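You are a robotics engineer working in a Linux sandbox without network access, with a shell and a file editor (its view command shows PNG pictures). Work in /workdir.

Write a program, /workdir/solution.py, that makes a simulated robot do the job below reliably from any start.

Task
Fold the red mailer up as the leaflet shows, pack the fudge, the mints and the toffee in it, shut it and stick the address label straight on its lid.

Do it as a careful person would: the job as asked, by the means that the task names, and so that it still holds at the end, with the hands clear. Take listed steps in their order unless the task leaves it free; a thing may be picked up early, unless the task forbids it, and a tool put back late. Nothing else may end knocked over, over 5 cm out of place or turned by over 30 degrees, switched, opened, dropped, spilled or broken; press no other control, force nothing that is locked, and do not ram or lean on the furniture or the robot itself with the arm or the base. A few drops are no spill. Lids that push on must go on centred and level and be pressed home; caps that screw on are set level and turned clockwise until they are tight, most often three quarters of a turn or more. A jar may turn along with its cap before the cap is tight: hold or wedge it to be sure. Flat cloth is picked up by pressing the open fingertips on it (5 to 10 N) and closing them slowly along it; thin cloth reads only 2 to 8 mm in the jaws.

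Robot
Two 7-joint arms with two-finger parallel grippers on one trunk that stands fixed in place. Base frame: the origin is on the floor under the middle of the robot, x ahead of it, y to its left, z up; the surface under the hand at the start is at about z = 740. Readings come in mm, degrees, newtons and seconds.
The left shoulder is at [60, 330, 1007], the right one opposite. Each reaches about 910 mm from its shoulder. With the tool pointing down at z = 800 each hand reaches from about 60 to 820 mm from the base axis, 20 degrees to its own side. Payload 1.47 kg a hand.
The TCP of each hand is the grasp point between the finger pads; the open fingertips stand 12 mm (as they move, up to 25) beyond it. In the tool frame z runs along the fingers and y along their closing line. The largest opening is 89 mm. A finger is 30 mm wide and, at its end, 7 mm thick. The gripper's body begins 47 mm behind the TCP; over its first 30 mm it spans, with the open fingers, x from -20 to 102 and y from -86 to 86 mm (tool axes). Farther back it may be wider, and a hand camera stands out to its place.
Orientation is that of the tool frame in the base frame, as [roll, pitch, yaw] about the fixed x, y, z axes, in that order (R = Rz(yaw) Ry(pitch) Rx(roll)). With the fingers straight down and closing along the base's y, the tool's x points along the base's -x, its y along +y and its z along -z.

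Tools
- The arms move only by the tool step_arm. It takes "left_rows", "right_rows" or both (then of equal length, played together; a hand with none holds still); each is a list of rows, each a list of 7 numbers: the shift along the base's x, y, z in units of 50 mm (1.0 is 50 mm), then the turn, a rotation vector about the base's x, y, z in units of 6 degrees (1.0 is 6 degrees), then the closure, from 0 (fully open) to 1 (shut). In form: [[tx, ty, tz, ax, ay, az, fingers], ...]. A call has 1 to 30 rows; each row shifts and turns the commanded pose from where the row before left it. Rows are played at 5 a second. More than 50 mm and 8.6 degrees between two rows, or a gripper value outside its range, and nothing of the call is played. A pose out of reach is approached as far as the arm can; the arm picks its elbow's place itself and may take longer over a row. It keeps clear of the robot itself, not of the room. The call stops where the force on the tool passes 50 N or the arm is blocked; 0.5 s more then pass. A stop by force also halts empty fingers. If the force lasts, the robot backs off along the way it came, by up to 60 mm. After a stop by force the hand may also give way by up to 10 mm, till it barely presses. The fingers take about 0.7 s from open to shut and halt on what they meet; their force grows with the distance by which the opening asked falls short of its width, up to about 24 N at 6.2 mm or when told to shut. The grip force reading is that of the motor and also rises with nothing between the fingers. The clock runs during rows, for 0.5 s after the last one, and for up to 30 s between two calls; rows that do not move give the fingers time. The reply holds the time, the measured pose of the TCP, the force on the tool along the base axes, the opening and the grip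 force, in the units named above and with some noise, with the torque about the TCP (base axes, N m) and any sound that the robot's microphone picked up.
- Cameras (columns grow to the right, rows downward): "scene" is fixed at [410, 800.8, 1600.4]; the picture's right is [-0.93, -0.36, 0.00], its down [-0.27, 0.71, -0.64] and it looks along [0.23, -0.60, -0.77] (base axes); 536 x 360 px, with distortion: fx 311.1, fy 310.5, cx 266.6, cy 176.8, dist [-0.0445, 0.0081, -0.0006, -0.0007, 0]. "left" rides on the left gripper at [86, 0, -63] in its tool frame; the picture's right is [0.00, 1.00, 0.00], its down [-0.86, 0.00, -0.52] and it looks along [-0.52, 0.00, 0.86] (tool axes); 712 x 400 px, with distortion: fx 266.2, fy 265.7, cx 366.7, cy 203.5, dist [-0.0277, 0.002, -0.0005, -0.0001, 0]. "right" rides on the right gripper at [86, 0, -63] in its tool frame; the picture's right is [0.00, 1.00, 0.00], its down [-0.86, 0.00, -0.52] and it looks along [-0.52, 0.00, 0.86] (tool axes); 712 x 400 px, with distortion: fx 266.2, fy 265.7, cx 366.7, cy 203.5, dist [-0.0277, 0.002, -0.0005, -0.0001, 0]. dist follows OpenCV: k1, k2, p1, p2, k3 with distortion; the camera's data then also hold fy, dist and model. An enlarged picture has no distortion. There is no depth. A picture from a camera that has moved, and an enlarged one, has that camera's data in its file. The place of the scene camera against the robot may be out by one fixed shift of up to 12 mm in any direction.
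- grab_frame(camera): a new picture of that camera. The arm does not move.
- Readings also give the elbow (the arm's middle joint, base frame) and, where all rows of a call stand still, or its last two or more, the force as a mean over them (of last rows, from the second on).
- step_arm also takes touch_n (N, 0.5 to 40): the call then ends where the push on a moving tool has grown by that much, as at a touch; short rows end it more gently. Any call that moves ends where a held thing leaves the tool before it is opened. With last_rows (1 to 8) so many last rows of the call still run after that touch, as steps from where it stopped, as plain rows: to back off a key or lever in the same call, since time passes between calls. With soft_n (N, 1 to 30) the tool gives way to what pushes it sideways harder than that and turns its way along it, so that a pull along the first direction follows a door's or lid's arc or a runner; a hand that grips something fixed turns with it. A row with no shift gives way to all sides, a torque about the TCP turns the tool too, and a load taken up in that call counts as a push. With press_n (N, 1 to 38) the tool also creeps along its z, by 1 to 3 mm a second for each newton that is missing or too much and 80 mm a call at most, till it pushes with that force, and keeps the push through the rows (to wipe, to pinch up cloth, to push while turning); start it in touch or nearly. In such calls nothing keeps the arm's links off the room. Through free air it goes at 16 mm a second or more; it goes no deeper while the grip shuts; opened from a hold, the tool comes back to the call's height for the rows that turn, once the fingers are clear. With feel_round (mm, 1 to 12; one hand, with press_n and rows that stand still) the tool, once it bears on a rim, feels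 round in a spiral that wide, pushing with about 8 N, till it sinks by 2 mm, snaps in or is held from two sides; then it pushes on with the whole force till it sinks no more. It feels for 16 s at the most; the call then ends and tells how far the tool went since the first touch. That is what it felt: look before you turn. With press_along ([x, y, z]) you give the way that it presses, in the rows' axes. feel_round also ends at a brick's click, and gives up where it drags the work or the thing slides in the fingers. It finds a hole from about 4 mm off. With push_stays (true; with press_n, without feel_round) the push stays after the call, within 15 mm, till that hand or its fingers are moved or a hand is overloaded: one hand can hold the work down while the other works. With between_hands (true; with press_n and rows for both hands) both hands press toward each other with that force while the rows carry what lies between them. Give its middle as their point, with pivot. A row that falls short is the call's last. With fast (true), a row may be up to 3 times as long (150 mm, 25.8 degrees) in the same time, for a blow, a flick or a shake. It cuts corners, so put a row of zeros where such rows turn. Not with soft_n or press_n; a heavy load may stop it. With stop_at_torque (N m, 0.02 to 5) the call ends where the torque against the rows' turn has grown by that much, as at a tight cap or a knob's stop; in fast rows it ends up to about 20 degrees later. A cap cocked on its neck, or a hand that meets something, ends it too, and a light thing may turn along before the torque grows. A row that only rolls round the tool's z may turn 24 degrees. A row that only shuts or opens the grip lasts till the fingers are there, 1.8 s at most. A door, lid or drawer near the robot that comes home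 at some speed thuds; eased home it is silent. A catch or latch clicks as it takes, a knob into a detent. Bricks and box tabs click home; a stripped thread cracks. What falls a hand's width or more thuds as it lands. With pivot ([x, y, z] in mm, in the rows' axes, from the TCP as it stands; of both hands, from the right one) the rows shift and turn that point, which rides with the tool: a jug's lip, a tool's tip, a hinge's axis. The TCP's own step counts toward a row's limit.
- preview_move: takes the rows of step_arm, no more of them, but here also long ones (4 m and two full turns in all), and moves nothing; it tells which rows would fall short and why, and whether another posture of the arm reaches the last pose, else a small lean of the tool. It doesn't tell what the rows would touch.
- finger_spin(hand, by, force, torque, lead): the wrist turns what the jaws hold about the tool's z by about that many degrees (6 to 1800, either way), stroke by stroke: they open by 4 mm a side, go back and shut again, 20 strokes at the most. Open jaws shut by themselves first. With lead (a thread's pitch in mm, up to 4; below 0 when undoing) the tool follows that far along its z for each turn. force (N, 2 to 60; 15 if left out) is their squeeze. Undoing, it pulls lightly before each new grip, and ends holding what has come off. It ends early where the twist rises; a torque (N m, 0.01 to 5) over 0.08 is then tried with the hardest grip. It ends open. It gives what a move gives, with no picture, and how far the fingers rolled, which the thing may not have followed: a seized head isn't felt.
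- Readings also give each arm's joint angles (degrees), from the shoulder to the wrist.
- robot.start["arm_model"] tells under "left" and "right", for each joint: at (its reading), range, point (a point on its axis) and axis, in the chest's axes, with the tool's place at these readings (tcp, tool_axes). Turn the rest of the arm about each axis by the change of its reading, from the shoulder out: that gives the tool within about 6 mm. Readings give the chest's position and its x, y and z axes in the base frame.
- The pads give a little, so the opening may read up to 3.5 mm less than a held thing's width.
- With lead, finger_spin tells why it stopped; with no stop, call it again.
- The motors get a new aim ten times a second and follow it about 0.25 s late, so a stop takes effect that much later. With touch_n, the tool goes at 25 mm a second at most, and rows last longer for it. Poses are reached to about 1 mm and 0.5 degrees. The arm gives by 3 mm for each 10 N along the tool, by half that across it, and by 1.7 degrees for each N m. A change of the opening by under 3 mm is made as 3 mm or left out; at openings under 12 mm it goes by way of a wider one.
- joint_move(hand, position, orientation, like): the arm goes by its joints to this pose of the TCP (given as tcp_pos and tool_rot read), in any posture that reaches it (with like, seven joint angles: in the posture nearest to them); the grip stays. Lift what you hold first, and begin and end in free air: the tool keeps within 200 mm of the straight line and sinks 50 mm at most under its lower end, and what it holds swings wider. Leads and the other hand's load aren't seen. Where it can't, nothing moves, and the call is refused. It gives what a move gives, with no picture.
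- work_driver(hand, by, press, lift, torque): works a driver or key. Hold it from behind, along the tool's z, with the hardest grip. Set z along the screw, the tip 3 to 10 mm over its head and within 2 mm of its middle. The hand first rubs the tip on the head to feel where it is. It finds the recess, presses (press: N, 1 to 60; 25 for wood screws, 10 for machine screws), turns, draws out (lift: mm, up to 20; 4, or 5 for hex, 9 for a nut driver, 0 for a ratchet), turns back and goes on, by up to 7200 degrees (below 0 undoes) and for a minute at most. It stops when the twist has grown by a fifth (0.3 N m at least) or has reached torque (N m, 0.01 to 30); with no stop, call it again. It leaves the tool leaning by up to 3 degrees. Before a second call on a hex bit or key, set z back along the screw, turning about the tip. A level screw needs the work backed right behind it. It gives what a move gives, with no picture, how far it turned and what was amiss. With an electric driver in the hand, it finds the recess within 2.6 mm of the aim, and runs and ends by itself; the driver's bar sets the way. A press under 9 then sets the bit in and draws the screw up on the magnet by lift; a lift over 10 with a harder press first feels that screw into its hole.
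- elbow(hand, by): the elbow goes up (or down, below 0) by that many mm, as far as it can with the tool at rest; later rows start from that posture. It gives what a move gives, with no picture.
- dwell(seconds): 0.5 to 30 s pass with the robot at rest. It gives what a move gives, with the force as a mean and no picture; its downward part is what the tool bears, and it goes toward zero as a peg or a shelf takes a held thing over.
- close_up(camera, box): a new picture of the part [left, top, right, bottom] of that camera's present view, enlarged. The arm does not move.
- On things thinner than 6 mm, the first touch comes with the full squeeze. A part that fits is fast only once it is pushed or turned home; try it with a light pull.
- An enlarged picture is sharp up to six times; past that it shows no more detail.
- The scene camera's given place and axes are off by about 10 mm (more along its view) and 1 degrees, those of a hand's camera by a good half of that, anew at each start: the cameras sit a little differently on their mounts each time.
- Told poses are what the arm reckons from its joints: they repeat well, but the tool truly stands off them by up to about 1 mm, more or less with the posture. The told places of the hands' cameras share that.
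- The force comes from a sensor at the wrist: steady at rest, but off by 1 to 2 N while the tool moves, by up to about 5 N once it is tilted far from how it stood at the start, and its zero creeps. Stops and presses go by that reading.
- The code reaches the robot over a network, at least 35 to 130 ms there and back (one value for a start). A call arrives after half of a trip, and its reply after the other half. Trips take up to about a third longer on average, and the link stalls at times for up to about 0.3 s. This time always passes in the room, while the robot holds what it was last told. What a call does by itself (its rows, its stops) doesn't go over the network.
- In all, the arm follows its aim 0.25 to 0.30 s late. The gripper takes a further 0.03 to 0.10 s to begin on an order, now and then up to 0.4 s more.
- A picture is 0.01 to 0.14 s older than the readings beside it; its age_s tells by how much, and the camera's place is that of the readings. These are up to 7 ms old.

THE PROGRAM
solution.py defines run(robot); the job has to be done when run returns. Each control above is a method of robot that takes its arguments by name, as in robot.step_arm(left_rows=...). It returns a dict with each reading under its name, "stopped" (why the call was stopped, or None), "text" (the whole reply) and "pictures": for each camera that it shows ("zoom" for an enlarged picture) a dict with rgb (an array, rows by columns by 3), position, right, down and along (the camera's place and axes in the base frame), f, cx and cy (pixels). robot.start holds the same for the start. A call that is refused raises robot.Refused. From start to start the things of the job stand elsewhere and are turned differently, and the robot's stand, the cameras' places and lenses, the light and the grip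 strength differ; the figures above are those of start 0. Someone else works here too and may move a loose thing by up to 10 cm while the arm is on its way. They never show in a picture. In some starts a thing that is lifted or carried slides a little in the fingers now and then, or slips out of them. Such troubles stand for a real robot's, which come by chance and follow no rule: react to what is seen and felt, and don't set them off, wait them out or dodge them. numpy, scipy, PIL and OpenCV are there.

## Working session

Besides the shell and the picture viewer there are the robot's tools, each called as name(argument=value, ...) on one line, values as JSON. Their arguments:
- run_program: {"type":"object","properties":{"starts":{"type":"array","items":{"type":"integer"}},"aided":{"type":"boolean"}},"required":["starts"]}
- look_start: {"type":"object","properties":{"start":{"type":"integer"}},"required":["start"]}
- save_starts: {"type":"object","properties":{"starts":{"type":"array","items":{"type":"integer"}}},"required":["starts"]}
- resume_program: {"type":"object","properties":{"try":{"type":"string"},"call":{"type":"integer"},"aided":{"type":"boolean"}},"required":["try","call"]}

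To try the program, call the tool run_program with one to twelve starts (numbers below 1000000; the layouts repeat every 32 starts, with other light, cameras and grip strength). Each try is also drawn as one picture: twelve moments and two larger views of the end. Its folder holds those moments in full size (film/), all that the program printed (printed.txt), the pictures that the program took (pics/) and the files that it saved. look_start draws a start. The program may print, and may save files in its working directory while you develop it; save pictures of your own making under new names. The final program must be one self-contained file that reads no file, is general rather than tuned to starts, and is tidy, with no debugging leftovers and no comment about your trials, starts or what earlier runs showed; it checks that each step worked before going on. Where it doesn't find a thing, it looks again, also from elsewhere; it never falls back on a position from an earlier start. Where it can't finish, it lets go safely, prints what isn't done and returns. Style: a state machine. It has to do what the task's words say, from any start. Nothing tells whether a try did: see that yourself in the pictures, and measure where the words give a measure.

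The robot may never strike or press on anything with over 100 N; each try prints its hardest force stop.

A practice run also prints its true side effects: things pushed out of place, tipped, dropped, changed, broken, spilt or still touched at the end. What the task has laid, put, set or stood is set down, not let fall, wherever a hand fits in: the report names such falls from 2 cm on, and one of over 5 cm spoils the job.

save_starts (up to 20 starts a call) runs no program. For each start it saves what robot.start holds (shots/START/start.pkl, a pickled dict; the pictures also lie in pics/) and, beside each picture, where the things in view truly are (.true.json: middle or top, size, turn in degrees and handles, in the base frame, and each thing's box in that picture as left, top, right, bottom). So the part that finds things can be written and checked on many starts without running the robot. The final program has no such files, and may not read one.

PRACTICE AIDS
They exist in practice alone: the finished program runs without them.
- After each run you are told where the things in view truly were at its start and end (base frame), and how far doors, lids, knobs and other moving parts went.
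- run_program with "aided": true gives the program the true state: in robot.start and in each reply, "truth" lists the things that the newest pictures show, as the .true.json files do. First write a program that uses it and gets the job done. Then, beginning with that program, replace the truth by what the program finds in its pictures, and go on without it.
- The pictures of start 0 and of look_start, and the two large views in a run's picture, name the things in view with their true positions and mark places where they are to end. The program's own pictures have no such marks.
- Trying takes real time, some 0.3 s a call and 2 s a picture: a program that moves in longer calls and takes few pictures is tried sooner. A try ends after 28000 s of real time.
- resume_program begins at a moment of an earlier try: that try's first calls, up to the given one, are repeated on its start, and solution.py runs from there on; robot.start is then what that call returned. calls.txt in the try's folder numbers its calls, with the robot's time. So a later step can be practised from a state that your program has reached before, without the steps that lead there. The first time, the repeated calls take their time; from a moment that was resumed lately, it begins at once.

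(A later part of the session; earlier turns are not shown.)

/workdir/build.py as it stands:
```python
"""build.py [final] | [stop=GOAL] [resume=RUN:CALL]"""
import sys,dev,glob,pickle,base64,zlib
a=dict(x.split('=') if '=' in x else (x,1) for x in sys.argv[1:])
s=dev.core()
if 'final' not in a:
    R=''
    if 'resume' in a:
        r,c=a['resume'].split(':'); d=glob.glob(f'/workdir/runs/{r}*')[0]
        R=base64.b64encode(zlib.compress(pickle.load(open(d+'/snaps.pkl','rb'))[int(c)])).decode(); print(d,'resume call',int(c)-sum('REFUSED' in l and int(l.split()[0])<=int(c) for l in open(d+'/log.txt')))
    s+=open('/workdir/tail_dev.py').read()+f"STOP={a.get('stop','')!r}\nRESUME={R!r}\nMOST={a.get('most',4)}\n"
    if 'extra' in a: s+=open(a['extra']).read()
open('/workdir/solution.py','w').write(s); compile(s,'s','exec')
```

resume_program(try="071_start133", call=408, aided=true)

```text
start 133: the program ran to its end; ended at 1096 s after 48 calls; force stops 0; side effects: none; picture: runs/072_start133/film.png
truly, at the start (base frame, mm): red mailer middle [547.0, -64.0, 741.0], turned -86.0 degrees; fudge middle [487.0, 246.0, 749.0], turned 78.0 degrees; red mailer inside top [551.0, -63.0, 743.0], turned -86.0 degrees; mints middle [707.0, 182.0, 749.0], turned 172.0 degrees; toffee middle [523.0, -378.0, 749.0], turned -129.0 degrees; address label middle [690.0, -278.0, 810.0], turned -83.0 degrees; red mailer right front ear middle [469.0, -195.0, 741.0], turned to -0.0 degrees (shut 90.0, open 0.0); red mailer right wall top middle [559.0, -228.0, 741.0], turned to 0.0 degrees (shut 90.0, open 0.0); red mailer right outer wall middle [556.0, -196.0, 741.0], turned to -0.0 degrees (shut 90.0, open 0.0); red mailer right inner wall middle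 [561.0, -260.0, 741.0], turned to 0.0 degrees (shut 90.0, open 0.0); red mailer left front ear middle [452.0, 56.0, 741.0], turned to -0.0 degrees (shut 90.0, open 0.0); red mailer front wall middle [460.0, -70.0, 741.0], turned to 0.0 degrees (shut 90.0, open 0.0); red mailer right back ear middle [643.0, -184.0, 741.0], turned to 0.0 degrees (shut 90.0, open 0.0); red mailer left wall top middle [536.0, 101.0, 741.0], turned to 0.0 degrees (shut 90.0, open 0.0); red mailer left outer wall middle [538.0, 69.0, 741.0], turned to -0.0 degrees (shut 90.0, open 0.0); red mailer left inner wall middle [534.0, 133.0, 741.0], turned to 0.0 degrees (shut 90.0, open 0.0)
truly, at the end (base frame, mm): address label middle [463.0, -20.0, 799.0], turned -92.0 degrees; red mailer right wall top middle [462.0, -100.0, 799.0], turned to 91.3 degrees (shut 90.0, open 0.0); red mailer left wall top middle [468.0, 101.0, 800.0], turned to 88.0 degrees (shut 90.0, open 0.0); red mailer right outer wall middle [462.0, -103.0, 771.0], turned to 89.5 degrees (shut 90.0, open 0.0); red mailer left outer wall middle [468.0, 104.0, 771.0], turned to 89.5 degrees (shut 90.0, open 0.0); red mailer right lid wing middle [463.0, -92.0, 776.0], turned to 90.0 degrees (shut 90.0, open 0.0); red mailer left lid wing middle [468.0, 92.0, 776.0], turned to 90.1 degrees (shut 90.0, open 0.0); red mailer right inner wall middle [462.0, -96.0, 771.0], turned to 88.0 degrees (shut 90.0, open 0.0); red mailer left inner wall middle [468.0, 97.0, 771.0], turned to 91.3 degrees (shut 90.0, open 0.0); red mailer lid middle [466.0, 0.0, 797.0], turned to 91.5 degrees (shut 90.0, open 0.0); red mailer front wall middle [406.0, 2.0, 770.0], turned to 89.3 degrees (shut 90.0, open 0.0); red mailer tuck flap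 middle [409.0, 2.0, 769.0], turned to 88.0 degrees (shut 90.0, open 0.0); red mailer back wall middle [524.0, -1.0, 771.0], turned to 90.8 degrees (shut 90.0, open 0.0); label stand middle [699.0, -277.0, 775.0], turned -83.0 degrees
truly, parts that move: red mailer right front ear turns from 90 (shut) to 0 (open) degrees: -0 at the start, -74.9 to 172 on the way, 89.5 at the end; red mailer right wall top turns from 90 (shut) to 0 (open) degrees: 0 at the start, 0 to 94.3 on the way, 91.3 at the end; red mailer right outer wall turns from 90 (shut) to 0 (open) degrees: -0 at the start, -0 to 90.4 on the way, 89.5 at the end; red mailer right inner wall turns from 90 (shut) to 0 (open) degrees: 0 at the start, 0 to 100.1 on the way, 88 at the end; red mailer left front ear turns from 90 (shut) to 0 (open) degrees: -0 at the start, -74.9 to 172 on the way, 89.5 at the end; red mailer front wall turns from 90 (shut) to 0 (open) degrees: 0 at the start, -5 to 160.3 on the way, 89.3 at the end; red mailer right back ear turns from 90 (shut) to 0 (open) degrees: 0 at the start, -45.7 to 169.2 on the way, 89.5 at the end; red mailer left wall top turns from 90 (shut) to 0 (open) degrees: 0 at the start, -0.5 to 94.7 on the way, 88 at the end
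     met[93] (477,1,-90) err(0,-0,-0) front=89 back=90 flap=32/30 Lfe=89/90 Lbe=89 Lwing=88/90 Louter=87/90 Ltop=86/88 Linner=94/91 Rfe=89 Rbe=88 Rwing=79/90 Router=88/90 Rtop=86/91 Rinner=94/88
411 985s shut_lid
     met[80] (467,0,-91) err(-0,-1,1) lid=89/91 flap=75/88
423 1020s stick_label
     met[97] (466,-0,-92) err(1,-0,0)
452 1082s check_label
     met[96] (465,-1,-92) err(0,-1,0)
The mailer is packed, shut and labelled.
end 456 1095.5
```

```bash
cd /workdir && python3 build.py final && cp solution.py final_073.py && wc -l solution.py && head -30 solution.py
```

```text
1797 solution.py
"""Fold a roll-end mailer, pack three sweets in it, shut it and label it.

Lengths are in mm and angles in degrees. The mailer has a frame of its own: u runs along its
length, v from the front wall to the back wall and z up from the table. Hand paths are written
for the right hand in that frame and are mirrored for the left one.
"""
import math
import re
from collections import Counter, namedtuple

import cv2
import numpy as np
from scipy.spatial.transform import Rotation

TABLE = 740.0
OPEN = 88.7
LEFT, RIGHT = HANDS = ("left", "right")
SIDE = {LEFT: -1, RIGHT: 1}
OTHER = {LEFT: RIGHT, RIGHT: LEFT}

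Pose = namedtuple("Pose", "tip axes gap")


class Trouble(Exception):
    """A step did not go as planned."""


# ------------------------------------------------------------------ geometry

def sind(angle):
```

run_program(starts=[161,162,164,166,169,170,172,173,174,188])

```text
start 161: the program ran to its end; ended at 894 s after 404 calls; force stops 0; side effects: none; picture: runs/073_start161/film.png
truly, at the start (base frame, mm): red mailer middle [462.0, -129.0, 741.0], turned -127.0 degrees; fudge middle [385.0, 335.0, 749.0], turned -103.0 degrees; red mailer inside top [466.0, -132.0, 743.0], turned -127.0 degrees; mints middle [342.0, 212.0, 749.0], turned -90.0 degrees; toffee middle [461.0, -408.0, 749.0], turned 131.0 degrees; address label middle [575.0, -445.0, 810.0], turned -104.0 degrees; red mailer left front ear middle [469.0, 23.0, 741.0], turned to -0.0 degrees (shut 90.0, open 0.0); red mailer left inner wall middle [580.0, 28.0, 741.0], turned to 0.0 degrees (shut 90.0, open 0.0); red mailer left wall top middle [561.0, 2.0, 741.0], turned to 0.0 degrees (shut 90.0, open 0.0); red mailer left outer wall middle [542.0, -23.0, 741.0], turned to -0.0 degrees (shut 90.0, open 0.0); red mailer right outer wall middle [383.0, -235.0, 741.0], turned to -0.0 degrees (shut 90.0, open 0.0); red mailer right wall top middle [363.0, -261.0, 741.0], turned to 0.0 degrees (shut 90.0, open 0.0); red mailer right back ear middle [456.0, -282.0, 741.0], turned to 0.0 degrees (shut 90.0, open 0.0); red mailer right inner wall middle [344.0, -287.0, 741.0], turned to 0.0 degrees (shut 90.0, open 0.0); red mailer right front ear middle [317.0, -178.0, 741.0], turned to -0.0 degrees (shut 90.0, open 0.0); red mailer front wall middle [392.0, -77.0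, 741.0], turned to 0.0 degrees (shut 90.0, open 0.0)
truly, at the end (base frame, mm): address label middle [345.0, -22.0, 800.0], turned -90.0 degrees; red mailer right wall top middle [344.0, -103.0, 800.0], turned to 89.3 degrees (shut 90.0, open 0.0); red mailer left wall top middle [344.0, 97.0, 800.0], turned to 87.7 degrees (shut 90.0, open 0.0); mailer leaflet middle [636.0, 346.0, 873.0], turned -110.0 degrees; red mailer right outer wall middle [344.0, -107.0, 771.0], turned to 89.5 degrees (shut 90.0, open 0.0); red mailer right lid wing middle [344.0, -95.0, 776.0], turned to 90.2 degrees (shut 90.0, open 0.0); red mailer left outer wall middle [344.0, 101.0, 771.0], turned to 89.5 degrees (shut 90.0, open 0.0); red mailer right inner wall middle [344.0, -99.0, 771.0], turned to 90.0 degrees (shut 90.0, open 0.0); red mailer left lid wing middle [344.0, 89.0, 776.0], turned to 89.8 degrees (shut 90.0, open 0.0); red mailer left inner wall middle [344.0, 93.0, 771.0], turned to 91.6 degrees (shut 90.0, open 0.0); red mailer lid middle [344.0, -3.0, 797.0], turned to 91.5 degrees (shut 90.0, open 0.0); label stand middle [584.0, -447.0, 775.0], turned -104.0 degrees; red mailer back wall middle [402.0, -3.0, 771.0], turned to 90.8 degrees (shut 90.0, open 0.0); red mailer front wall middle [284.0, -3.0, 770.0], turned to 89.3 degrees (shut 90.0, open 0.0)
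truly, parts that move: red mailer left front ear turns from 90 (shut) to 0 (open) degrees: -0 at the start, -75.9 to 172 on the way, 89.5 at the end; red mailer left inner wall turns from 90 (shut) to 0 (open) degrees: 0 at the start, 0 to 109.9 on the way, 91.6 at the end; red mailer left wall top turns from 90 (shut) to 0 (open) degrees: 0 at the start, -0.5 to 88.8 on the way, 87.7 at the end; red mailer left outer wall turns from 90 (shut) to 0 (open) degrees: -0 at the start, -0.3 to 90.4 on the way, 89.5 at the end; red mailer right outer wall turns from 90 (shut) to 0 (open) degrees: -0 at the start, -0 to 90.4 on the way, 89.5 at the end; red mailer right wall top turns from 90 (shut) to 0 (open) degrees: 0 at the start, 0 to 95.2 on the way, 89.3 at the end; red mailer right back ear turns from 90 (shut) to 0 (open) degrees: 0 at the start, -37.9 to 169.4 on the way, 89.5 at the end; red mailer right inner wall turns from 90 (shut) to 0 (open) degrees: 0 at the start, 0 to 109.8 on the way, 90 at the end
The mailer is packed, shut and labelled.

start 162: the program ran to its end; ended at 833 s after 363 calls; force stops 0; side effects: none; picture: runs/073_start162/film.png
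truly, at the start (base frame, mm): red mailer middle [487.0, -31.0, 741.0], turned -88.0 degrees; fudge middle [689.0, 143.0, 749.0], turned 165.0 degrees; red mailer inside top [491.0, -31.0, 743.0], turned -88.0 degrees; mints middle [512.0, 328.0, 749.0], turned -133.0 degrees; toffee middle [421.0, -529.0, 749.0], turned -149.0 degrees; address label middle [547.0, -385.0, 810.0], turned -67.0 degrees; red mailer left front ear middle [396.0, 92.0, 741.0], turned to -0.0 degrees (shut 90.0, open 0.0); red mailer right front ear middle [404.0, -159.0, 741.0], turned to -0.0 degrees (shut 90.0, open 0.0); red mailer right inner wall middle [493.0, -227.0, 741.0], turned to 0.0 degrees (shut 90.0, open 0.0); red mailer right wall top middle [492.0, -196.0, 741.0], turned to 0.0 degrees (shut 90.0, open 0.0); red mailer left outer wall middle [483.0, 102.0, 741.0], turned to -0.0 degrees (shut 90.0, open 0.0); red mailer right outer wall middle [491.0, -163.0, 741.0], turned to -0.0 degrees (shut 90.0, open 0.0); red mailer left wall top middle [482.0, 134.0, 741.0], turned to 0.0 degrees (shut 90.0, open 0.0); red mailer front wall middle [399.0, -34.0, 741.0], turned to 0.0 degrees (shut 90.0, open 0.0); red mailer left inner wall middle [481.0, 166.0, 741.0], turned to 0.0 degrees (shut 90.0, open 0.0); label stand middle [555.0, -381.0, 775.0], turned -67.0 degrees
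truly, at the end (base frame, mm): address label middle [409.0, -22.0, 799.0], turned -92.0 degrees; red mailer right wall top middle [404.0, -103.0, 800.0], turned to 89.1 degrees (shut 90.0, open 0.0); red mailer left wall top middle [408.0, 98.0, 800.0], turned to 89.8 degrees (shut 90.0, open 0.0); red mailer right outer wall middle [404.0, -106.0, 771.0], turned to 89.5 degrees (shut 90.0, open 0.0); red mailer right lid wing middle [404.0, -94.0, 776.0], turned to 90.2 degrees (shut 90.0, open 0.0); red mailer left outer wall middle [408.0, 101.0, 771.0], turned to 89.5 degrees (shut 90.0, open 0.0); red mailer right inner wall middle [404.0, -99.0, 771.0], turned to 90.2 degrees (shut 90.0, open 0.0); red mailer left lid wing middle [408.0, 90.0, 776.0], turned to 89.9 degrees (shut 90.0, open 0.0); red mailer left inner wall middle [408.0, 94.0, 771.0], turned to 89.5 degrees (shut 90.0, open 0.0); label stand middle [555.0, -381.0, 775.0], turned -67.0 degrees; red mailer lid middle [407.0, -2.0, 797.0], turned to 91.5 degrees (shut 90.0, open 0.0); red mailer back wall middle [464.0, -4.0, 771.0], turned to 90.8 degrees (shut 90.0, open 0.0); red mailer front wall middle [346.0, -1.0, 770.0], turned to 89.3 degrees (shut 90.0, open 0.0)
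truly, parts that move: red mailer left front ear turns from 90 (shut) to 0 (open) degrees: -0 at the start, -75.6 to 172 on the way, 89.5 at the end; red mailer right front ear turns from 90 (shut) to 0 (open) degrees: -0 at the start, -75.6 to 172 on the way, 89.5 at the end; red mailer right inner wall turns from 90 (shut) to 0 (open) degrees: 0 at the start, 0 to 110 on the way, 90.2 at the end; red mailer right wall top turns from 90 (shut) to 0 (open) degrees: 0 at the start, 0 to 94.7 on the way, 89.1 at the end; red mailer left outer wall turns from 90 (shut) to 0 (open) degrees: -0 at the start, -0.1 to 90.4 on the way, 89.5 at the end; red mailer right outer wall turns from 90 (shut) to 0 (open) degrees: -0 at the start, -0 to 90.5 on the way, 89.5 at the end; red mailer left wall top turns from 90 (shut) to 0 (open) degrees: 0 at the start, -0.5 to 90.3 on the way, 89.8 at the end; red mailer front wall turns from 90 (shut) to 0 (open) degrees: 0 at the start, -4.7 to 160.5 on the way, 89.3 at the end
The mailer is packed, shut and labelled.

start 164: the program ran to its end; ended at 848 s after 377 calls; force stops 0; side effects: none; picture: runs/073_start164/film.png
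truly, at the start (base frame, mm): red mailer middle [411.0, -45.0, 741.0], turned -61.0 degrees; fudge middle [419.0, 270.0, 749.0], turned -141.0 degrees; red mailer inside top [414.0, -43.0, 743.0], turned -61.0 degrees; mints middle [574.0, 265.0, 749.0], turned -159.0 degrees; toffee middle [344.0, -304.0, 749.0], turned -110.0 degrees; address label middle [680.0, -353.0, 810.0], turned -82.0 degrees; red mailer left back ear middle [427.0, 107.0, 741.0], turned to 0.0 degrees (shut 90.0, open 0.0); red mailer left lid wing middle [511.0, 139.0, 741.0], turned to 0.0 degrees (shut 90.0, open 0.0); red mailer left outer wall middle [347.0, 72.0, 741.0], turned to -0.0 degrees (shut 90.0, open 0.0); red mailer back wall middle [488.0, -3.0, 741.0], turned to -0.0 degrees (shut 90.0, open 0.0); red mailer left wall top middle [332.0, 100.0, 741.0], turned to 0.0 degrees (shut 90.0, open 0.0); red mailer lid middle [564.0, 39.0, 741.0], turned to -0.0 degrees (shut 90.0, open 0.0); red mailer left inner wall middle [317.0, 128.0, 741.0], turned to 0.0 degrees (shut 90.0, open 0.0); red mailer right front ear middle [395.0, -197.0, 741.0], turned to -0.0 degrees (shut 90.0, open 0.0); red mailer right outer wall middle [474.0, -161.0, 741.0], turned to -0.0 degrees (shut 90.0, open 0.0); red mailer right wall top middle [489.0, -190.0, 741.0], turned to 0.0 degrees (shut 90.0, open 0.0)
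truly, at the end (base frame, mm): address label middle [420.0, -26.0, 799.0], turned -94.0 degrees; red mailer right wall top middle [412.0, -101.0, 800.0], turned to 88.7 degrees (shut 90.0, open 0.0); red mailer left wall top middle [425.0, 99.0, 800.0], turned to 88.6 degrees (shut 90.0, open 0.0); red mailer right outer wall middle [412.0, -105.0, 771.0], turned to 89.5 degrees (shut 90.0, open 0.0); red mailer right lid wing middle [413.0, -93.0, 776.0], turned to 89.9 degrees (shut 90.0, open 0.0); red mailer left outer wall middle [425.0, 102.0, 771.0], turned to 89.5 degrees (shut 90.0, open 0.0); red mailer right inner wall middle [412.0, -98.0, 771.0], turned to 90.6 degrees (shut 90.0, open 0.0); red mailer left lid wing middle [425.0, 90.0, 776.0], turned to 90.0 degrees (shut 90.0, open 0.0); red mailer left inner wall middle [425.0, 95.0, 771.0], turned to 90.7 degrees (shut 90.0, open 0.0); red mailer lid middle [419.0, -1.0, 797.0], turned to 91.5 degrees (shut 90.0, open 0.0); red mailer front wall middle [359.0, 2.0, 770.0], turned to 89.4 degrees (shut 90.0, open 0.0); red mailer tuck flap middle [362.0, 2.0, 769.0], turned to 88.0 degrees (shut 90.0, open 0.0); red mailer back wall middle [477.0, -5.0, 771.0], turned to 90.8 degrees (shut 90.0, open 0.0); label stand middle [689.0, -351.0, 775.0], turned -82.0 degrees; mailer leaflet middle [768.0, 280.0, 873.0], turned -86.0 degrees
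truly, parts that move: red mailer left back ear turns from 90 (shut) to 0 (open) degrees: 0 at the start, -38.7 to 166.5 on the way, 89.5 at the end; red mailer left lid wing turns from 90 (shut) to 0 (open) degrees: 0 at the start, 0 to 172 on the way, 90 at the end; red mailer left outer wall turns from 90 (shut) to 0 (open) degrees: -0 at the start, -0 to 90.4 on the way, 89.5 at the end; red mailer back wall turns from 90 (shut) to 0 (open) degrees: -0 at the start, -0.5 to 152.6 on the way, 90.8 at the end; red mailer left wall top turns from 90 (shut) to 0 (open) degrees: 0 at the start, -0.5 to 96.4 on the way, 88.6 at the end; red mailer lid turns from 90 (shut) to 0 (open) degrees: -0 at the start, -0.2 to 91.5 on the way, 91.5 at the end; red mailer left inner wall turns from 90 (shut) to 0 (open) degrees: 0 at the start, 0 to 109.9 on the way, 90.7 at the end; red mailer right front ear turns from 90 (shut) to 0 (open) degrees: -0 at the start, -76 to 172 on the way, 89.5 at the end
The mailer is packed, shut and labelled.

start 166: the program ran to its end; ended at 822 s after 371 calls; force stops 0; side effects: none; picture: runs/073_start166/film.png
truly, at the start (base frame, mm): red mailer middle [463.0, -13.0, 741.0], turned -87.0 degrees; fudge middle [530.0, 397.0, 749.0], turned 70.0 degrees; red mailer inside top [467.0, -13.0, 743.0], turned -87.0 degrees; mints middle [548.0, 286.0, 749.0], turned -75.0 degrees; toffee middle [424.0, -340.0, 749.0], turned -51.0 degrees; address label middle [585.0, -328.0, 810.0], turned -88.0 degrees; red mailer right inner wall middle [473.0, -210.0, 741.0], turned to 0.0 degrees (shut 90.0, open 0.0); red mailer right wall top middle [471.0, -178.0, 741.0], turned to 0.0 degrees (shut 90.0, open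 0.0); red mailer right outer wall middle [470.0, -146.0, 741.0], turned to -0.0 degrees (shut 90.0, open 0.0); label stand middle [594.0, -328.0, 775.0], turned -88.0 degrees; red mailer right back ear middle [556.0, -135.0, 741.0], turned to 0.0 degrees (shut 90.0, open 0.0); red mailer right front ear middle [383.0, -144.0, 741.0], turned to -0.0 degrees (shut 90.0, open 0.0); red mailer right lid wing middle [644.0, -117.0, 741.0], turned to 0.0 degrees (shut 90.0, open 0.0); red mailer left inner wall middle [452.0, 183.0, 741.0], turned to 0.0 degrees (shut 90.0, open 0.0); red mailer left wall top middle [454.0, 151.0, 741.0], turned to 0.0 degrees (shut 90.0, open 0.0); red mailer left outer wall middle [456.0, 119.0, 741.0], turned to -0.0 degrees (shut 90.0, open 0.0)
truly, at the end (base frame, mm): address label middle [442.0, 10.0, 799.0], turned -95.0 degrees; red mailer left wall top middle [449.0, 129.0, 800.0], turned to 87.1 degrees (shut 90.0, open 0.0); red mailer left outer wall middle [449.0, 132.0, 771.0], turned to 89.5 degrees (shut 90.0, open 0.0); red mailer left lid wing middle [449.0, 121.0, 776.0], turned to 89.8 degrees (shut 90.0, open 0.0); red mailer left inner wall middle [448.0, 125.0, 771.0], turned to 92.2 degrees (shut 90.0, open 0.0); red mailer right wall top middle [434.0, -71.0, 799.0], turned to 90.8 degrees (shut 90.0, open 0.0); label stand middle [594.0, -328.0, 775.0], turned -89.0 degrees; red mailer right outer wall middle [434.0, -74.0, 771.0], turned to 89.5 degrees (shut 90.0, open 0.0); red mailer right lid wing middle [435.0, -63.0, 776.0], turned to 90.0 degrees (shut 90.0, open 0.0); red mailer right inner wall middle [434.0, -67.0, 771.0], turned to 88.5 degrees (shut 90.0, open 0.0); red mailer lid middle [442.0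, 29.0, 797.0], turned to 91.5 degrees (shut 90.0, open 0.0); red mailer front wall middle [382.0, 34.0, 770.0], turned to 89.4 degrees (shut 90.0, open 0.0); red mailer tuck flap middle [385.0, 33.0, 769.0], turned to 88.0 degrees (shut 90.0, open 0.0); red mailer back wall middle [500.0, 25.0, 771.0], turned to 90.8 degrees (shut 90.0, open 0.0)
truly, parts that move: red mailer right inner wall turns from 90 (shut) to 0 (open) degrees: 0 at the start, 0 to 100.4 on the way, 88.5 at the end; red mailer right wall top turns from 90 (shut) to 0 (open) degrees: 0 at the start, 0 to 94.1 on the way, 90.8 at the end; red mailer right outer wall turns from 90 (shut) to 0 (open) degrees: -0 at the start, -0 to 90.5 on the way, 89.5 at the end; red mailer right back ear turns from 90 (shut) to 0 (open) degrees: 0 at the start, -41 to 166.2 on the way, 89.5 at the end; red mailer right front ear turns from 90 (shut) to 0 (open) degrees: -0 at the start, -76.4 to 172 on the way, 89.5 at the end; red mailer right lid wing turns from 90 (shut) to 0 (open) degrees: 0 at the start, 0 to 172 on the way, 90 at the end; red mailer left inner wall turns from 90 (shut) to 0 (open) degrees: 0 at the start, 0 to 107.2 on the way, 92.2 at the end; red mailer left wall top turns from 90 (shut) to 0 (open) degrees: 0 at the start, -0.5 to 88.1 on the way, 87.1 at the end
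The mailer is packed, shut and labelled.

start 169: the program ran to its end; ended at 818 s after 369 calls; force stops 0; side effects: none; picture: runs/073_start169/film.png
truly, at the start (base frame, mm): red mailer middle [508.0, 33.0, 741.0], turned -112.0 degrees; fudge middle [361.0, 284.0, 749.0], turned 75.0 degrees; red mailer inside top [512.0, 31.0, 743.0], turned -112.0 degrees; mints middle [463.0, 297.0, 749.0], turned -9.0 degrees; toffee middle [489.0, -313.0, 749.0], turned -100.0 degrees; address label middle [653.0, -246.0, 810.0], turned -120.0 degrees; red mailer right inner wall middle [436.0, -150.0, 741.0], turned to 0.0 degrees (shut 90.0, open 0.0); red mailer left front ear middle [474.0, 182.0, 741.0], turned to -0.0 degrees (shut 90.0, open 0.0); red mailer right wall top middle [448.0, -121.0, 741.0], turned to 0.0 degrees (shut 90.0, open 0.0); red mailer right outer wall middle [460.0, -91.0, 741.0], turned to -0.0 degrees (shut 90.0, open 0.0); red mailer right back ear middle [543.0, -117.0, 741.0], turned to 0.0 degrees (shut 90.0, open 0.0); red mailer right front ear middle [381.0, -53.0, 741.0], turned to -0.0 degrees (shut 90.0, open 0.0); red mailer front wall middle [427.0, 65.0, 741.0], turned to 0.0 degrees (shut 90.0, open 0.0); red mailer left outer wall middle [557.0, 156.0, 741.0], turned to -0.0 degrees (shut 90.0, open 0.0); red mailer left wall top middle [569.0, 186.0, 741.0], turned to 0.0 degrees (shut 90.0, open 0.0); red mailer left inner wall middle [581.0, 215.0, 741.0], turned to 0.0 degrees (shut 90.0, open 0.0)
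truly, at the end (base frame, mm): address label middle [407.0, -24.0, 800.0], turned -89.0 degrees; red mailer right wall top middle [408.0, -102.0, 799.0], turned to 90.9 degrees (shut 90.0, open 0.0); red mailer left wall top middle [406.0, 99.0, 800.0], turned to 90.0 degrees (shut 90.0, open 0.0); red mailer right outer wall middle [408.0, -105.0, 771.0], turned to 89.5 degrees (shut 90.0, open 0.0); red mailer left outer wall middle [406.0, 102.0, 771.0], turned to 89.5 degrees (shut 90.0, open 0.0); red mailer right lid wing middle [408.0, -94.0, 776.0], turned to 89.7 degrees (shut 90.0, open 0.0); red mailer left lid wing middle [406.0, 91.0, 776.0], turned to 89.7 degrees (shut 90.0, open 0.0); red mailer right inner wall middle [408.0, -98.0, 771.0], turned to 88.4 degrees (shut 90.0, open 0.0); red mailer left inner wall middle [406.0, 95.0, 771.0], turned to 89.3 degrees (shut 90.0, open 0.0); red mailer lid middle [408.0, -1.0, 797.0], turned to 91.5 degrees (shut 90.0, open 0.0); label stand middle [661.0, -251.0, 775.0], turned -120.0 degrees; red mailer front wall middle [348.0, -2.0, 770.0], turned to 89.3 degrees (shut 90.0, open 0.0); red mailer back wall middle [466.0, -1.0, 771.0], turned to 90.8 degrees (shut 90.0, open 0.0)
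truly, parts that move: red mailer right inner wall turns from 90 (shut) to 0 (open) degrees: 0 at the start, 0 to 109.3 on the way, 88.4 at the end; red mailer left front ear turns from 90 (shut) to 0 (open) degrees: -0 at the start, -76.8 to 172 on the way, 89.5 at the end; red mailer right wall top turns from 90 (shut) to 0 (open) degrees: 0 at the start, -0.5 to 97.5 on the way, 90.9 at the end; red mailer right outer wall turns from 90 (shut) to 0 (open) degrees: -0 at the start, -0.1 to 90.4 on the way, 89.5 at the end; red mailer right back ear turns from 90 (shut) to 0 (open) degrees: 0 at the start, -52 to 172 on the way, 89.5 at the end; red mailer right front ear turns from 90 (shut) to 0 (open) degrees: -0 at the start, -76.8 to 172 on the way, 89.5 at the end; red mailer front wall turns from 90 (shut) to 0 (open) degrees: 0 at the start, -4.9 to 160.8 on the way, 89.3 at the end; red mailer left outer wall turns from 90 (shut) to 0 (open) degrees: -0 at the start, -0 to 90.5 on the way, 89.5 at the end
The mailer is packed, shut and labelled.

start 170: the program ran to its end; ended at 831 s after 372 calls; force stops 0; side effects: none; picture: runs/073_start170/film.png
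truly, at the start (base frame, mm): red mailer middle [502.0, 115.0, 741.0], turned -114.0 degrees; fudge middle [477.0, 410.0, 749.0], turned -41.0 degrees; red mailer inside top [506.0, 114.0, 743.0], turned -114.0 degrees; mints middle [634.0, 503.0, 749.0], turned 98.0 degrees; toffee middle [409.0, -132.0, 749.0], turned -3.0 degrees; address label middle [660.0, -145.0, 810.0], turned -93.0 degrees; red mailer left front ear middle [475.0, 266.0, 742.0], turned to -0.0 degrees (shut 90.0, open 0.0); red mailer right inner wall middle [421.0, -64.0, 741.0], turned to 0.0 degrees (shut 90.0, open 0.0); red mailer right wall top middle [434.0, -35.0, 741.0], turned to 0.0 degrees (shut 90.0, open 0.0); red mailer left wall top middle [570.0, 266.0, 742.0], turned to -0.0 degrees (shut 90.0, open 0.0); red mailer right outer wall middle [448.0, -6.0, 741.0], turned to 0.0 degrees (shut 90.0, open 0.0); red mailer left inner wall middle [583.0, 295.0, 742.0], turned to -0.0 degrees (shut 90.0, open 0.0); red mailer left outer wall middle [556.0, 236.0, 742.0], turned to -0.0 degrees (shut 90.0, open 0.0); red mailer right front ear middle [371.0, 36.0, 741.0], turned to -0.0 degrees (shut 90.0, open 0.0); red mailer front wall middle [422.0, 151.0, 741.0], turned to 0.0 degrees (shut 90.0, open 0.0); red mailer right back ear middle [529.0, -35.0, 741.0], turned to 0.0 degrees (shut 90.0, open 0.0)
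truly, at the end (base frame, mm): address label middle [406.0, -22.0, 799.0], turned -87.0 degrees; red mailer right wall top middle [412.0, -101.0, 800.0], turned to 90.0 degrees (shut 90.0, open 0.0); red mailer left wall top middle [399.0, 99.0, 800.0], turned to 84.8 degrees (shut 90.0, open 0.0); red mailer right outer wall middle [412.0, -105.0, 771.0], turned to 89.5 degrees (shut 90.0, open 0.0); red mailer right lid wing middle [412.0, -93.0, 776.0], turned to 90.4 degrees (shut 90.0, open 0.0); red mailer left outer wall middle [399.0, 102.0, 771.0], turned to 89.5 degrees (shut 90.0, open 0.0); red mailer right inner wall middle [412.0, -98.0, 771.0], turned to 89.3 degrees (shut 90.0, open 0.0); red mailer left lid wing middle [400.0, 91.0, 776.0], turned to 90.0 degrees (shut 90.0, open 0.0); red mailer left inner wall middle [400.0, 95.0, 772.0], turned to 94.4 degrees (shut 90.0, open 0.0); red mailer lid middle [406.0, -1.0, 797.0], turned to 91.5 degrees (shut 90.0, open 0.0); red mailer front wall middle [346.0, -5.0, 770.0], turned to 89.3 degrees (shut 90.0, open 0.0); red mailer tuck flap middle [350.0, -5.0, 769.0], turned to 88.0 degrees (shut 90.0, open 0.0); red mailer back wall middle [464.0, 2.0, 771.0], turned to 90.8 degrees (shut 90.0, open 0.0); label stand middle [669.0, -145.0, 775.0], turned -93.0 degrees
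truly, parts that move: red mailer left front ear turns from 90 (shut) to 0 (open) degrees: -0 at the start, -75.3 to 172 on the way, 89.5 at the end; red mailer right inner wall turns from 90 (shut) to 0 (open) degrees: 0 at the start, 0 to 109.7 on the way, 89.3 at the end; red mailer right wall top turns from 90 (shut) to 0 (open) degrees: 0 at the start, -0.5 to 94.4 on the way, 90 at the end; red mailer left wall top turns from 90 (shut) to 0 (open) degrees: -0 at the start, -0 to 86.4 on the way, 84.8 at the end; red mailer right outer wall turns from 90 (shut) to 0 (open) degrees: 0 at the start, -0.1 to 90.4 on the way, 89.5 at the end; red mailer left inner wall turns from 90 (shut) to 0 (open) degrees: -0 at the start, -0 to 113.9 on the way, 94.4 at the end; red mailer left outer wall turns from 90 (shut) to 0 (open) degrees: -0 at the start, -0 to 90.5 on the way, 89.5 at the end; red mailer right front ear turns from 90 (shut) to 0 (open) degrees: -0 at the start, -75.3 to 172 on the way, 89.5 at the end
The mailer is packed, shut and labelled.

start 172: the program ran to its end; ended at 876 s after 374 calls; force stops 0; side effects: none; picture: runs/073_start172/film.png
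truly, at the start (base frame, mm): red mailer middle [540.0, 12.0, 741.0], turned -73.0 degrees; fudge middle [686.0, 240.0, 749.0], turned 158.0 degrees; red mailer inside top [544.0, 13.0, 743.0], turned -73.0 degrees; mints middle [635.0, 387.0, 749.0], turned -16.0 degrees; toffee middle [614.0, -410.0, 749.0], turned -42.0 degrees; address label middle [797.0, -299.0, 810.0], turned -116.0 degrees; red mailer left front ear middle [419.0, 106.0, 741.0], turned to -0.0 degrees (shut 90.0, open 0.0); red mailer left wall top middle [490.0, 169.0, 741.0], turned to 0.0 degrees (shut 90.0, open 0.0); red mailer left outer wall middle [500.0, 138.0, 741.0], turned to -0.0 degrees (shut 90.0, open 0.0); red mailer left inner wall middle [481.0, 199.0, 741.0], turned to 0.0 degrees (shut 90.0, open 0.0); red mailer left back ear middle [584.0, 158.0, 741.0], turned to 0.0 degrees (shut 90.0, open 0.0); red mailer front wall middle [456.0, -14.0, 741.0], turned to 0.0 degrees (shut 90.0, open 0.0); red mailer back wall middle [624.0, 38.0, 741.0], turned to -0.0 degrees (shut 90.0, open 0.0); red mailer right front ear middle [495.0, -134.0, 741.0], turned to -0.0 degrees (shut 90.0, open 0.0); red mailer left lid wing middle [673.0, 173.0, 741.0], turned to 0.0 degrees (shut 90.0, open 0.0); red mailer right wall top middle [589.0, -145.0, 741.0], turned to 0.0 degrees (shut 90.0, open 0.0)
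truly, at the end (base frame, mm): address label middle [509.0, -23.0, 799.0], turned -87.0 degrees; red mailer right wall top middle [513.0, -103.0, 800.0], turned to 88.4 degrees (shut 90.0, open 0.0); red mailer left wall top middle [503.0, 97.0, 799.0], turned to 91.5 degrees (shut 90.0, open 0.0); red mailer right outer wall middle [513.0, -106.0, 771.0], turned to 89.5 degrees (shut 90.0, open 0.0); red mailer left outer wall middle [503.0, 101.0, 771.0], turned to 89.5 degrees (shut 90.0, open 0.0); red mailer right lid wing middle [513.0, -94.0, 776.0], turned to 90.1 degrees (shut 90.0, open 0.0); red mailer left lid wing middle [504.0, 89.0, 776.0], turned to 90.1 degrees (shut 90.0, open 0.0); red mailer right inner wall middle [512.0, -99.0, 771.0], turned to 90.9 degrees (shut 90.0, open 0.0); red mailer left inner wall middle [503.0, 94.0, 771.0], turned to 87.8 degrees (shut 90.0, open 0.0); red mailer lid middle [508.0, -3.0, 797.0], turned to 91.5 degrees (shut 90.0, open 0.0); red mailer front wall middle [448.0, -6.0, 770.0], turned to 89.3 degrees (shut 90.0, open 0.0); red mailer tuck flap middle [452.0, -5.0, 769.0], turned to 88.0 degrees (shut 90.0, open 0.0); red mailer back wall middle [566.0, 0.0, 771.0], turned to 90.8 degrees (shut 90.0, open 0.0)
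truly, parts that move: red mailer left front ear turns from 90 (shut) to 0 (open) degrees: -0 at the start, -72.1 to 172 on the way, 89.5 at the end; red mailer left wall top turns from 90 (shut) to 0 (open) degrees: 0 at the start, -0.5 to 95.3 on the way, 91.5 at the end; red mailer left outer wall turns from 90 (shut) to 0 (open) degrees: -0 at the start, -0 to 90.5 on the way, 89.5 at the end; red mailer left inner wall turns from 90 (shut) to 0 (open) degrees: 0 at the start, 0 to 98.9 on the way, 87.8 at the end; red mailer left back ear turns from 90 (shut) to 0 (open) degrees: 0 at the start, -49.3 to 167.5 on the way, 89.5 at the end; red mailer front wall turns from 90 (shut) to 0 (open) degrees: 0 at the start, -4.1 to 159.6 on the way, 89.3 at the end; red mailer back wall turns from 90 (shut) to 0 (open) degrees: -0 at the start, -0.6 to 155.5 on the way, 90.8 at the end; red mailer right front ear turns from 90 (shut) to 0 (open) degrees: -0 at the start, -72.1 to 172 on the way, 89.5 at the end
The mailer is packed, shut and labelled.

start 173: the program ran to its end; ended at 881 s after 396 calls; force stops 0; side effects: none; picture: runs/073_start173/film.png
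truly, at the start (base frame, mm): red mailer middle [452.0, -81.0, 741.0], turned -65.0 degrees; fudge middle [346.0, 251.0, 749.0], turned -127.0 degrees; red mailer inside top [456.0, -80.0, 743.0], turned -65.0 degrees; mints middle [472.0, 269.0, 749.0], turned 32.0 degrees; toffee middle [407.0, -344.0, 749.0], turned 140.0 degrees; address label middle [551.0, -350.0, 810.0], turned -54.0 degrees; label stand middle [558.0, -345.0, 775.0], turned -54.0 degrees; red mailer right front ear middle [427.0, -232.0, 741.0], turned to -0.0 degrees (shut 90.0, open 0.0); red mailer right inner wall middle [535.0, -260.0, 741.0], turned to 0.0 degrees (shut 90.0, open 0.0); red mailer right wall top middle [522.0, -231.0, 741.0], turned to 0.0 degrees (shut 90.0, open 0.0); red mailer right outer wall middle [508.0, -201.0, 741.0], turned to -0.0 degrees (shut 90.0, open 0.0); red mailer right back ear middle [584.0, -159.0, 741.0], turned to 0.0 degrees (shut 90.0, open 0.0); red mailer front wall middle [373.0, -118.0, 741.0], turned to 0.0 degrees (shut 90.0, open 0.0); red mailer left inner wall middle [369.0, 97.0, 741.0], turned to 0.0 degrees (shut 90.0, open 0.0); red mailer left wall top middle [382.0, 68.0, 741.0], turned to 0.0 degrees (shut 90.0, open 0.0); red mailer left outer wall middle [396.0, 39.0, 741.0], turned to -0.0 degrees (shut 90.0, open 0.0)
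truly, at the end (base frame, mm): address label middle [424.0, 3.0, 800.0], turned -89.0 degrees; red mailer left wall top middle [419.0, 122.0, 800.0], turned to 89.2 degrees (shut 90.0, open 0.0); red mailer left outer wall middle [419.0, 125.0, 771.0], turned to 89.5 degrees (shut 90.0, open 0.0); red mailer left lid wing middle [420.0, 114.0, 776.0], turned to 90.0 degrees (shut 90.0, open 0.0); red mailer right wall top middle [426.0, -79.0, 800.0], turned to 89.0 degrees (shut 90.0, open 0.0); red mailer left inner wall middle [420.0, 118.0, 771.0], turned to 90.1 degrees (shut 90.0, open 0.0); label stand middle [558.0, -345.0, 775.0], turned -54.0 degrees; red mailer right outer wall middle [426.0, -82.0, 771.0], turned to 89.5 degrees (shut 90.0, open 0.0); red mailer right lid wing middle [425.0, -69.0, 777.0], turned to 94.2 degrees (shut 90.0, open 0.0); red mailer right inner wall middle [425.0, -75.0, 771.0], turned to 90.3 degrees (shut 90.0, open 0.0); red mailer lid middle [423.0, 22.0, 798.0], turned to 90.8 degrees (shut 90.0, open 0.0); red mailer front wall middle [363.0, 20.0, 770.0], turned to 89.3 degrees (shut 90.0, open 0.0); red mailer back wall middle [481.0, 23.0, 771.0], turned to 90.8 degrees (shut 90.0, open 0.0)
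truly, parts that move: red mailer right front ear turns from 90 (shut) to 0 (open) degrees: -0 at the start, -75.4 to 172 on the way, 89.5 at the end; red mailer right inner wall turns from 90 (shut) to 0 (open) degrees: 0 at the start, 0 to 107.5 on the way, 90.3 at the end; red mailer right wall top turns from 90 (shut) to 0 (open) degrees: 0 at the start, 0 to 96.5 on the way, 89 at the end; red mailer right outer wall turns from 90 (shut) to 0 (open) degrees: -0 at the start, -0 to 90.4 on the way, 89.5 at the end; red mailer right back ear turns from 90 (shut) to 0 (open) degrees: 0 at the start, -35.7 to 168.9 on the way, 89.5 at the end; red mailer front wall turns from 90 (shut) to 0 (open) degrees: 0 at the start, -4.4 to 160.4 on the way, 89.3 at the end; red mailer left inner wall turns from 90 (shut) to 0 (open) degrees: 0 at the start, 0 to 103.6 on the way, 90.1 at the end; red mailer left wall top turns from 90 (shut) to 0 (open) degrees: 0 at the start, -0.5 to 89.6 on the way, 89.2 at the end
The mailer is packed, shut and labelled.

start 174: the program ran to its end; ended at 957 s after 424 calls; force stops 0; side effects: none; picture: runs/073_start174/film.png
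truly, at the start (base frame, mm): red mailer middle [530.0, -134.0, 741.0], turned 145.0 degrees; fudge middle [424.0, 160.0, 749.0], turned 177.0 degrees; red mailer inside top [528.0, -137.0, 743.0], turned 145.0 degrees; mints middle [663.0, 190.0, 749.0], turned 36.0 degrees; toffee middle [507.0, -533.0, 749.0], turned 74.0 degrees; address label middle [678.0, -417.0, 810.0], turned -128.0 degrees; red mailer right front ear middle [478.0, 10.0, 741.0], turned to -0.0 degrees (shut 90.0, open 0.0); red mailer right inner wall middle [370.0, -20.0, 741.0], turned to 0.0 degrees (shut 90.0, open 0.0); red mailer right wall top middle [396.0, -39.0, 741.0], turned to 0.0 degrees (shut 90.0, open 0.0); red mailer right outer wall middle [422.0, -57.0, 741.0], turned to -0.0 degrees (shut 90.0, open 0.0); red mailer lid middle [430.0, -276.0, 741.0], turned to -0.0 degrees (shut 90.0, open 0.0); red mailer tuck flap middle [382.0, -344.0, 741.0], turned to -0.0 degrees (shut 90.0, open 0.0); red mailer right lid wing middle [337.0, -212.0, 741.0], turned to 0.0 degrees (shut 90.0, open 0.0); red mailer front wall middle [581.0, -62.0, 741.0], turned to 0.0 degrees (shut 90.0, open 0.0); red mailer back wall middle [480.0, -206.0, 741.0], turned to -0.0 degrees (shut 90.0, open 0.0); red mailer left lid wing middle [522.0, -343.0, 741.0], turned to 0.0 degrees (shut 90.0, open 0.0)
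truly, at the end (base frame, mm): address label middle [409.0, -24.0, 799.0], turned -91.0 degrees; red mailer right wall top middle [400.0, -104.0, 799.0], turned to 91.1 degrees (shut 90.0, open 0.0); red mailer left wall top middle [403.0, 97.0, 799.0], turned to 90.7 degrees (shut 90.0, open 0.0); red mailer right outer wall middle [400.0, -107.0, 771.0], turned to 89.5 degrees (shut 90.0, open 0.0); red mailer right lid wing middle [400.0, -95.0, 776.0], turned to 89.9 degrees (shut 90.0, open 0.0); red mailer right inner wall middle [400.0, -100.0, 771.0], turned to 88.2 degrees (shut 90.0, open 0.0); red mailer left outer wall middle [403.0, 100.0, 771.0], turned to 89.5 degrees (shut 90.0, open 0.0); red mailer left lid wing middle [403.0, 89.0, 776.0], turned to 89.9 degrees (shut 90.0, open 0.0); red mailer left inner wall middle [403.0, 93.0, 771.0], turned to 88.6 degrees (shut 90.0, open 0.0); red mailer lid middle [402.0, -3.0, 797.0], turned to 91.5 degrees (shut 90.0, open 0.0); red mailer back wall middle [460.0, -4.0, 771.0], turned to 90.8 degrees (shut 90.0, open 0.0); red mailer front wall middle [342.0, -2.0, 770.0], turned to 89.4 degrees (shut 90.0, open 0.0); label stand middle [685.0, -423.0, 775.0], turned -128.0 degrees
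truly, parts that move: red mailer right front ear turns from 90 (shut) to 0 (open) degrees: -0 at the start, -76.3 to 172 on the way, 89.5 at the end; red mailer right inner wall turns from 90 (shut) to 0 (open) degrees: 0 at the start, 0 to 107.3 on the way, 88.2 at the end; red mailer right wall top turns from 90 (shut) to 0 (open) degrees: 0 at the start, -0.6 to 96 on the way, 91.1 at the end; red mailer right outer wall turns from 90 (shut) to 0 (open) degrees: -0 at the start, -0 to 90.5 on the way, 89.5 at the end; red mailer lid turns from 90 (shut) to 0 (open) degrees: -0 at the start, -0.4 to 91.5 on the way, 91.5 at the end; red mailer tuck flap turns from 90 (shut) to 0 (open) degrees: -0 at the start, -0.1 to 98.9 on the way, 88 at the end; red mailer right lid wing turns from 90 (shut) to 0 (open) degrees: 0 at the start, 0 to 172 on the way, 89.9 at the end; red mailer front wall turns from 90 (shut) to 0 (open) degrees: 0 at the start, -3.7 to 160.7 on the way, 89.4 at the end
stick_label: the label has stayed on its stand
The mailer is packed, shut and labelled.

start 188: the program ran to its end; ended at 814 s after 360 calls; force stops 0; side effects: none; picture: runs/073_start188/film.png
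truly, at the start (base frame, mm): red mailer middle [552.0, 88.0, 741.0], turned -99.0 degrees; fudge middle [599.0, 371.0, 749.0], turned 62.0 degrees; red mailer inside top [556.0, 88.0, 743.0], turned -99.0 degrees; mints middle [439.0, 373.0, 749.0], turned 116.0 degrees; toffee middle [562.0, -316.0, 749.0], turned 132.0 degrees; address label middle [699.0, -251.0, 810.0], turned -123.0 degrees; red mailer left front ear middle [488.0, 227.0, 741.0], turned to -0.0 degrees (shut 90.0, open 0.0); red mailer left outer wall middle [574.0, 219.0, 741.0], turned to -0.0 degrees (shut 90.0, open 0.0); red mailer left wall top middle [579.0, 251.0, 741.0], turned to 0.0 degrees (shut 90.0, open 0.0); red mailer front wall middle [466.0, 103.0, 741.0], turned to 0.0 degrees (shut 90.0, open 0.0); red mailer right inner wall middle [520.0, -106.0, 741.0], turned to 0.0 degrees (shut 90.0, open 0.0); red mailer left inner wall middle [585.0, 282.0, 741.0], turned to 0.0 degrees (shut 90.0, open 0.0); red mailer right wall top middle [525.0, -74.0, 741.0], turned to 0.0 degrees (shut 90.0, open 0.0); red mailer right outer wall middle [531.0, -42.0, 741.0], turned to -0.0 degrees (shut 90.0, open 0.0); red mailer right front ear middle [446.0, -22.0, 741.0], turned to -0.0 degrees (shut 90.0, open 0.0); red mailer right back ear middle [617.0, -50.0, 741.0], turned to 0.0 degrees (shut 90.0, open 0.0)
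truly, at the end (base frame, mm): address label middle [459.0, -24.0, 799.0], turned -94.0 degrees; red mailer right wall top middle [454.0, -99.0, 800.0], turned to 88.6 degrees (shut 90.0, open 0.0); red mailer left wall top middle [465.0, 101.0, 800.0], turned to 87.2 degrees (shut 90.0, open 0.0); red mailer right outer wall middle [454.0, -103.0, 771.0], turned to 89.5 degrees (shut 90.0, open 0.0); red mailer right lid wing middle [455.0, -91.0, 776.0], turned to 90.0 degrees (shut 90.0, open 0.0); red mailer left outer wall middle [465.0, 104.0, 771.0], turned to 89.5 degrees (shut 90.0, open 0.0); red mailer right inner wall middle [454.0, -96.0, 771.0], turned to 90.7 degrees (shut 90.0, open 0.0); red mailer left lid wing middle [465.0, 92.0, 776.0], turned to 90.1 degrees (shut 90.0, open 0.0); red mailer left inner wall middle [465.0, 97.0, 771.0], turned to 92.0 degrees (shut 90.0, open 0.0); red mailer lid middle [460.0, 1.0, 797.0], turned to 91.5 degrees (shut 90.0, open 0.0); red mailer front wall middle [400.0, 4.0, 770.0], turned to 89.4 degrees (shut 90.0, open 0.0); red mailer back wall middle [518.0, -3.0, 771.0], turned to 90.8 degrees (shut 90.0, open 0.0); label stand middle [707.0, -256.0, 775.0], turned -123.0 degrees
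truly, parts that move: red mailer left front ear turns from 90 (shut) to 0 (open) degrees: -0 at the start, -75.1 to 172 on the way, 89.5 at the end; red mailer left outer wall turns from 90 (shut) to 0 (open) degrees: -0 at the start, -0 to 90.4 on the way, 89.5 at the end; red mailer left wall top turns from 90 (shut) to 0 (open) degrees: 0 at the start, 0 to 87.7 on the way, 87.2 at the end; red mailer front wall turns from 90 (shut) to 0 (open) degrees: 0 at the start, -4.6 to 160.3 on the way, 89.4 at the end; red mailer right inner wall turns from 90 (shut) to 0 (open) degrees: 0 at the start, 0 to 109.8 on the way, 90.7 at the end; red mailer left inner wall turns from 90 (shut) to 0 (open) degrees: 0 at the start, 0 to 105.8 on the way, 92 at the end; red mailer right wall top turns from 90 (shut) to 0 (open) degrees: 0 at the start, -0.5 to 95.7 on the way, 88.6 at the end; red mailer right outer wall turns from 90 (shut) to 0 (open) degrees: -0 at the start, -0 to 90.4 on the way, 89.5 at the end
The mailer is packed, shut and labelled.
```

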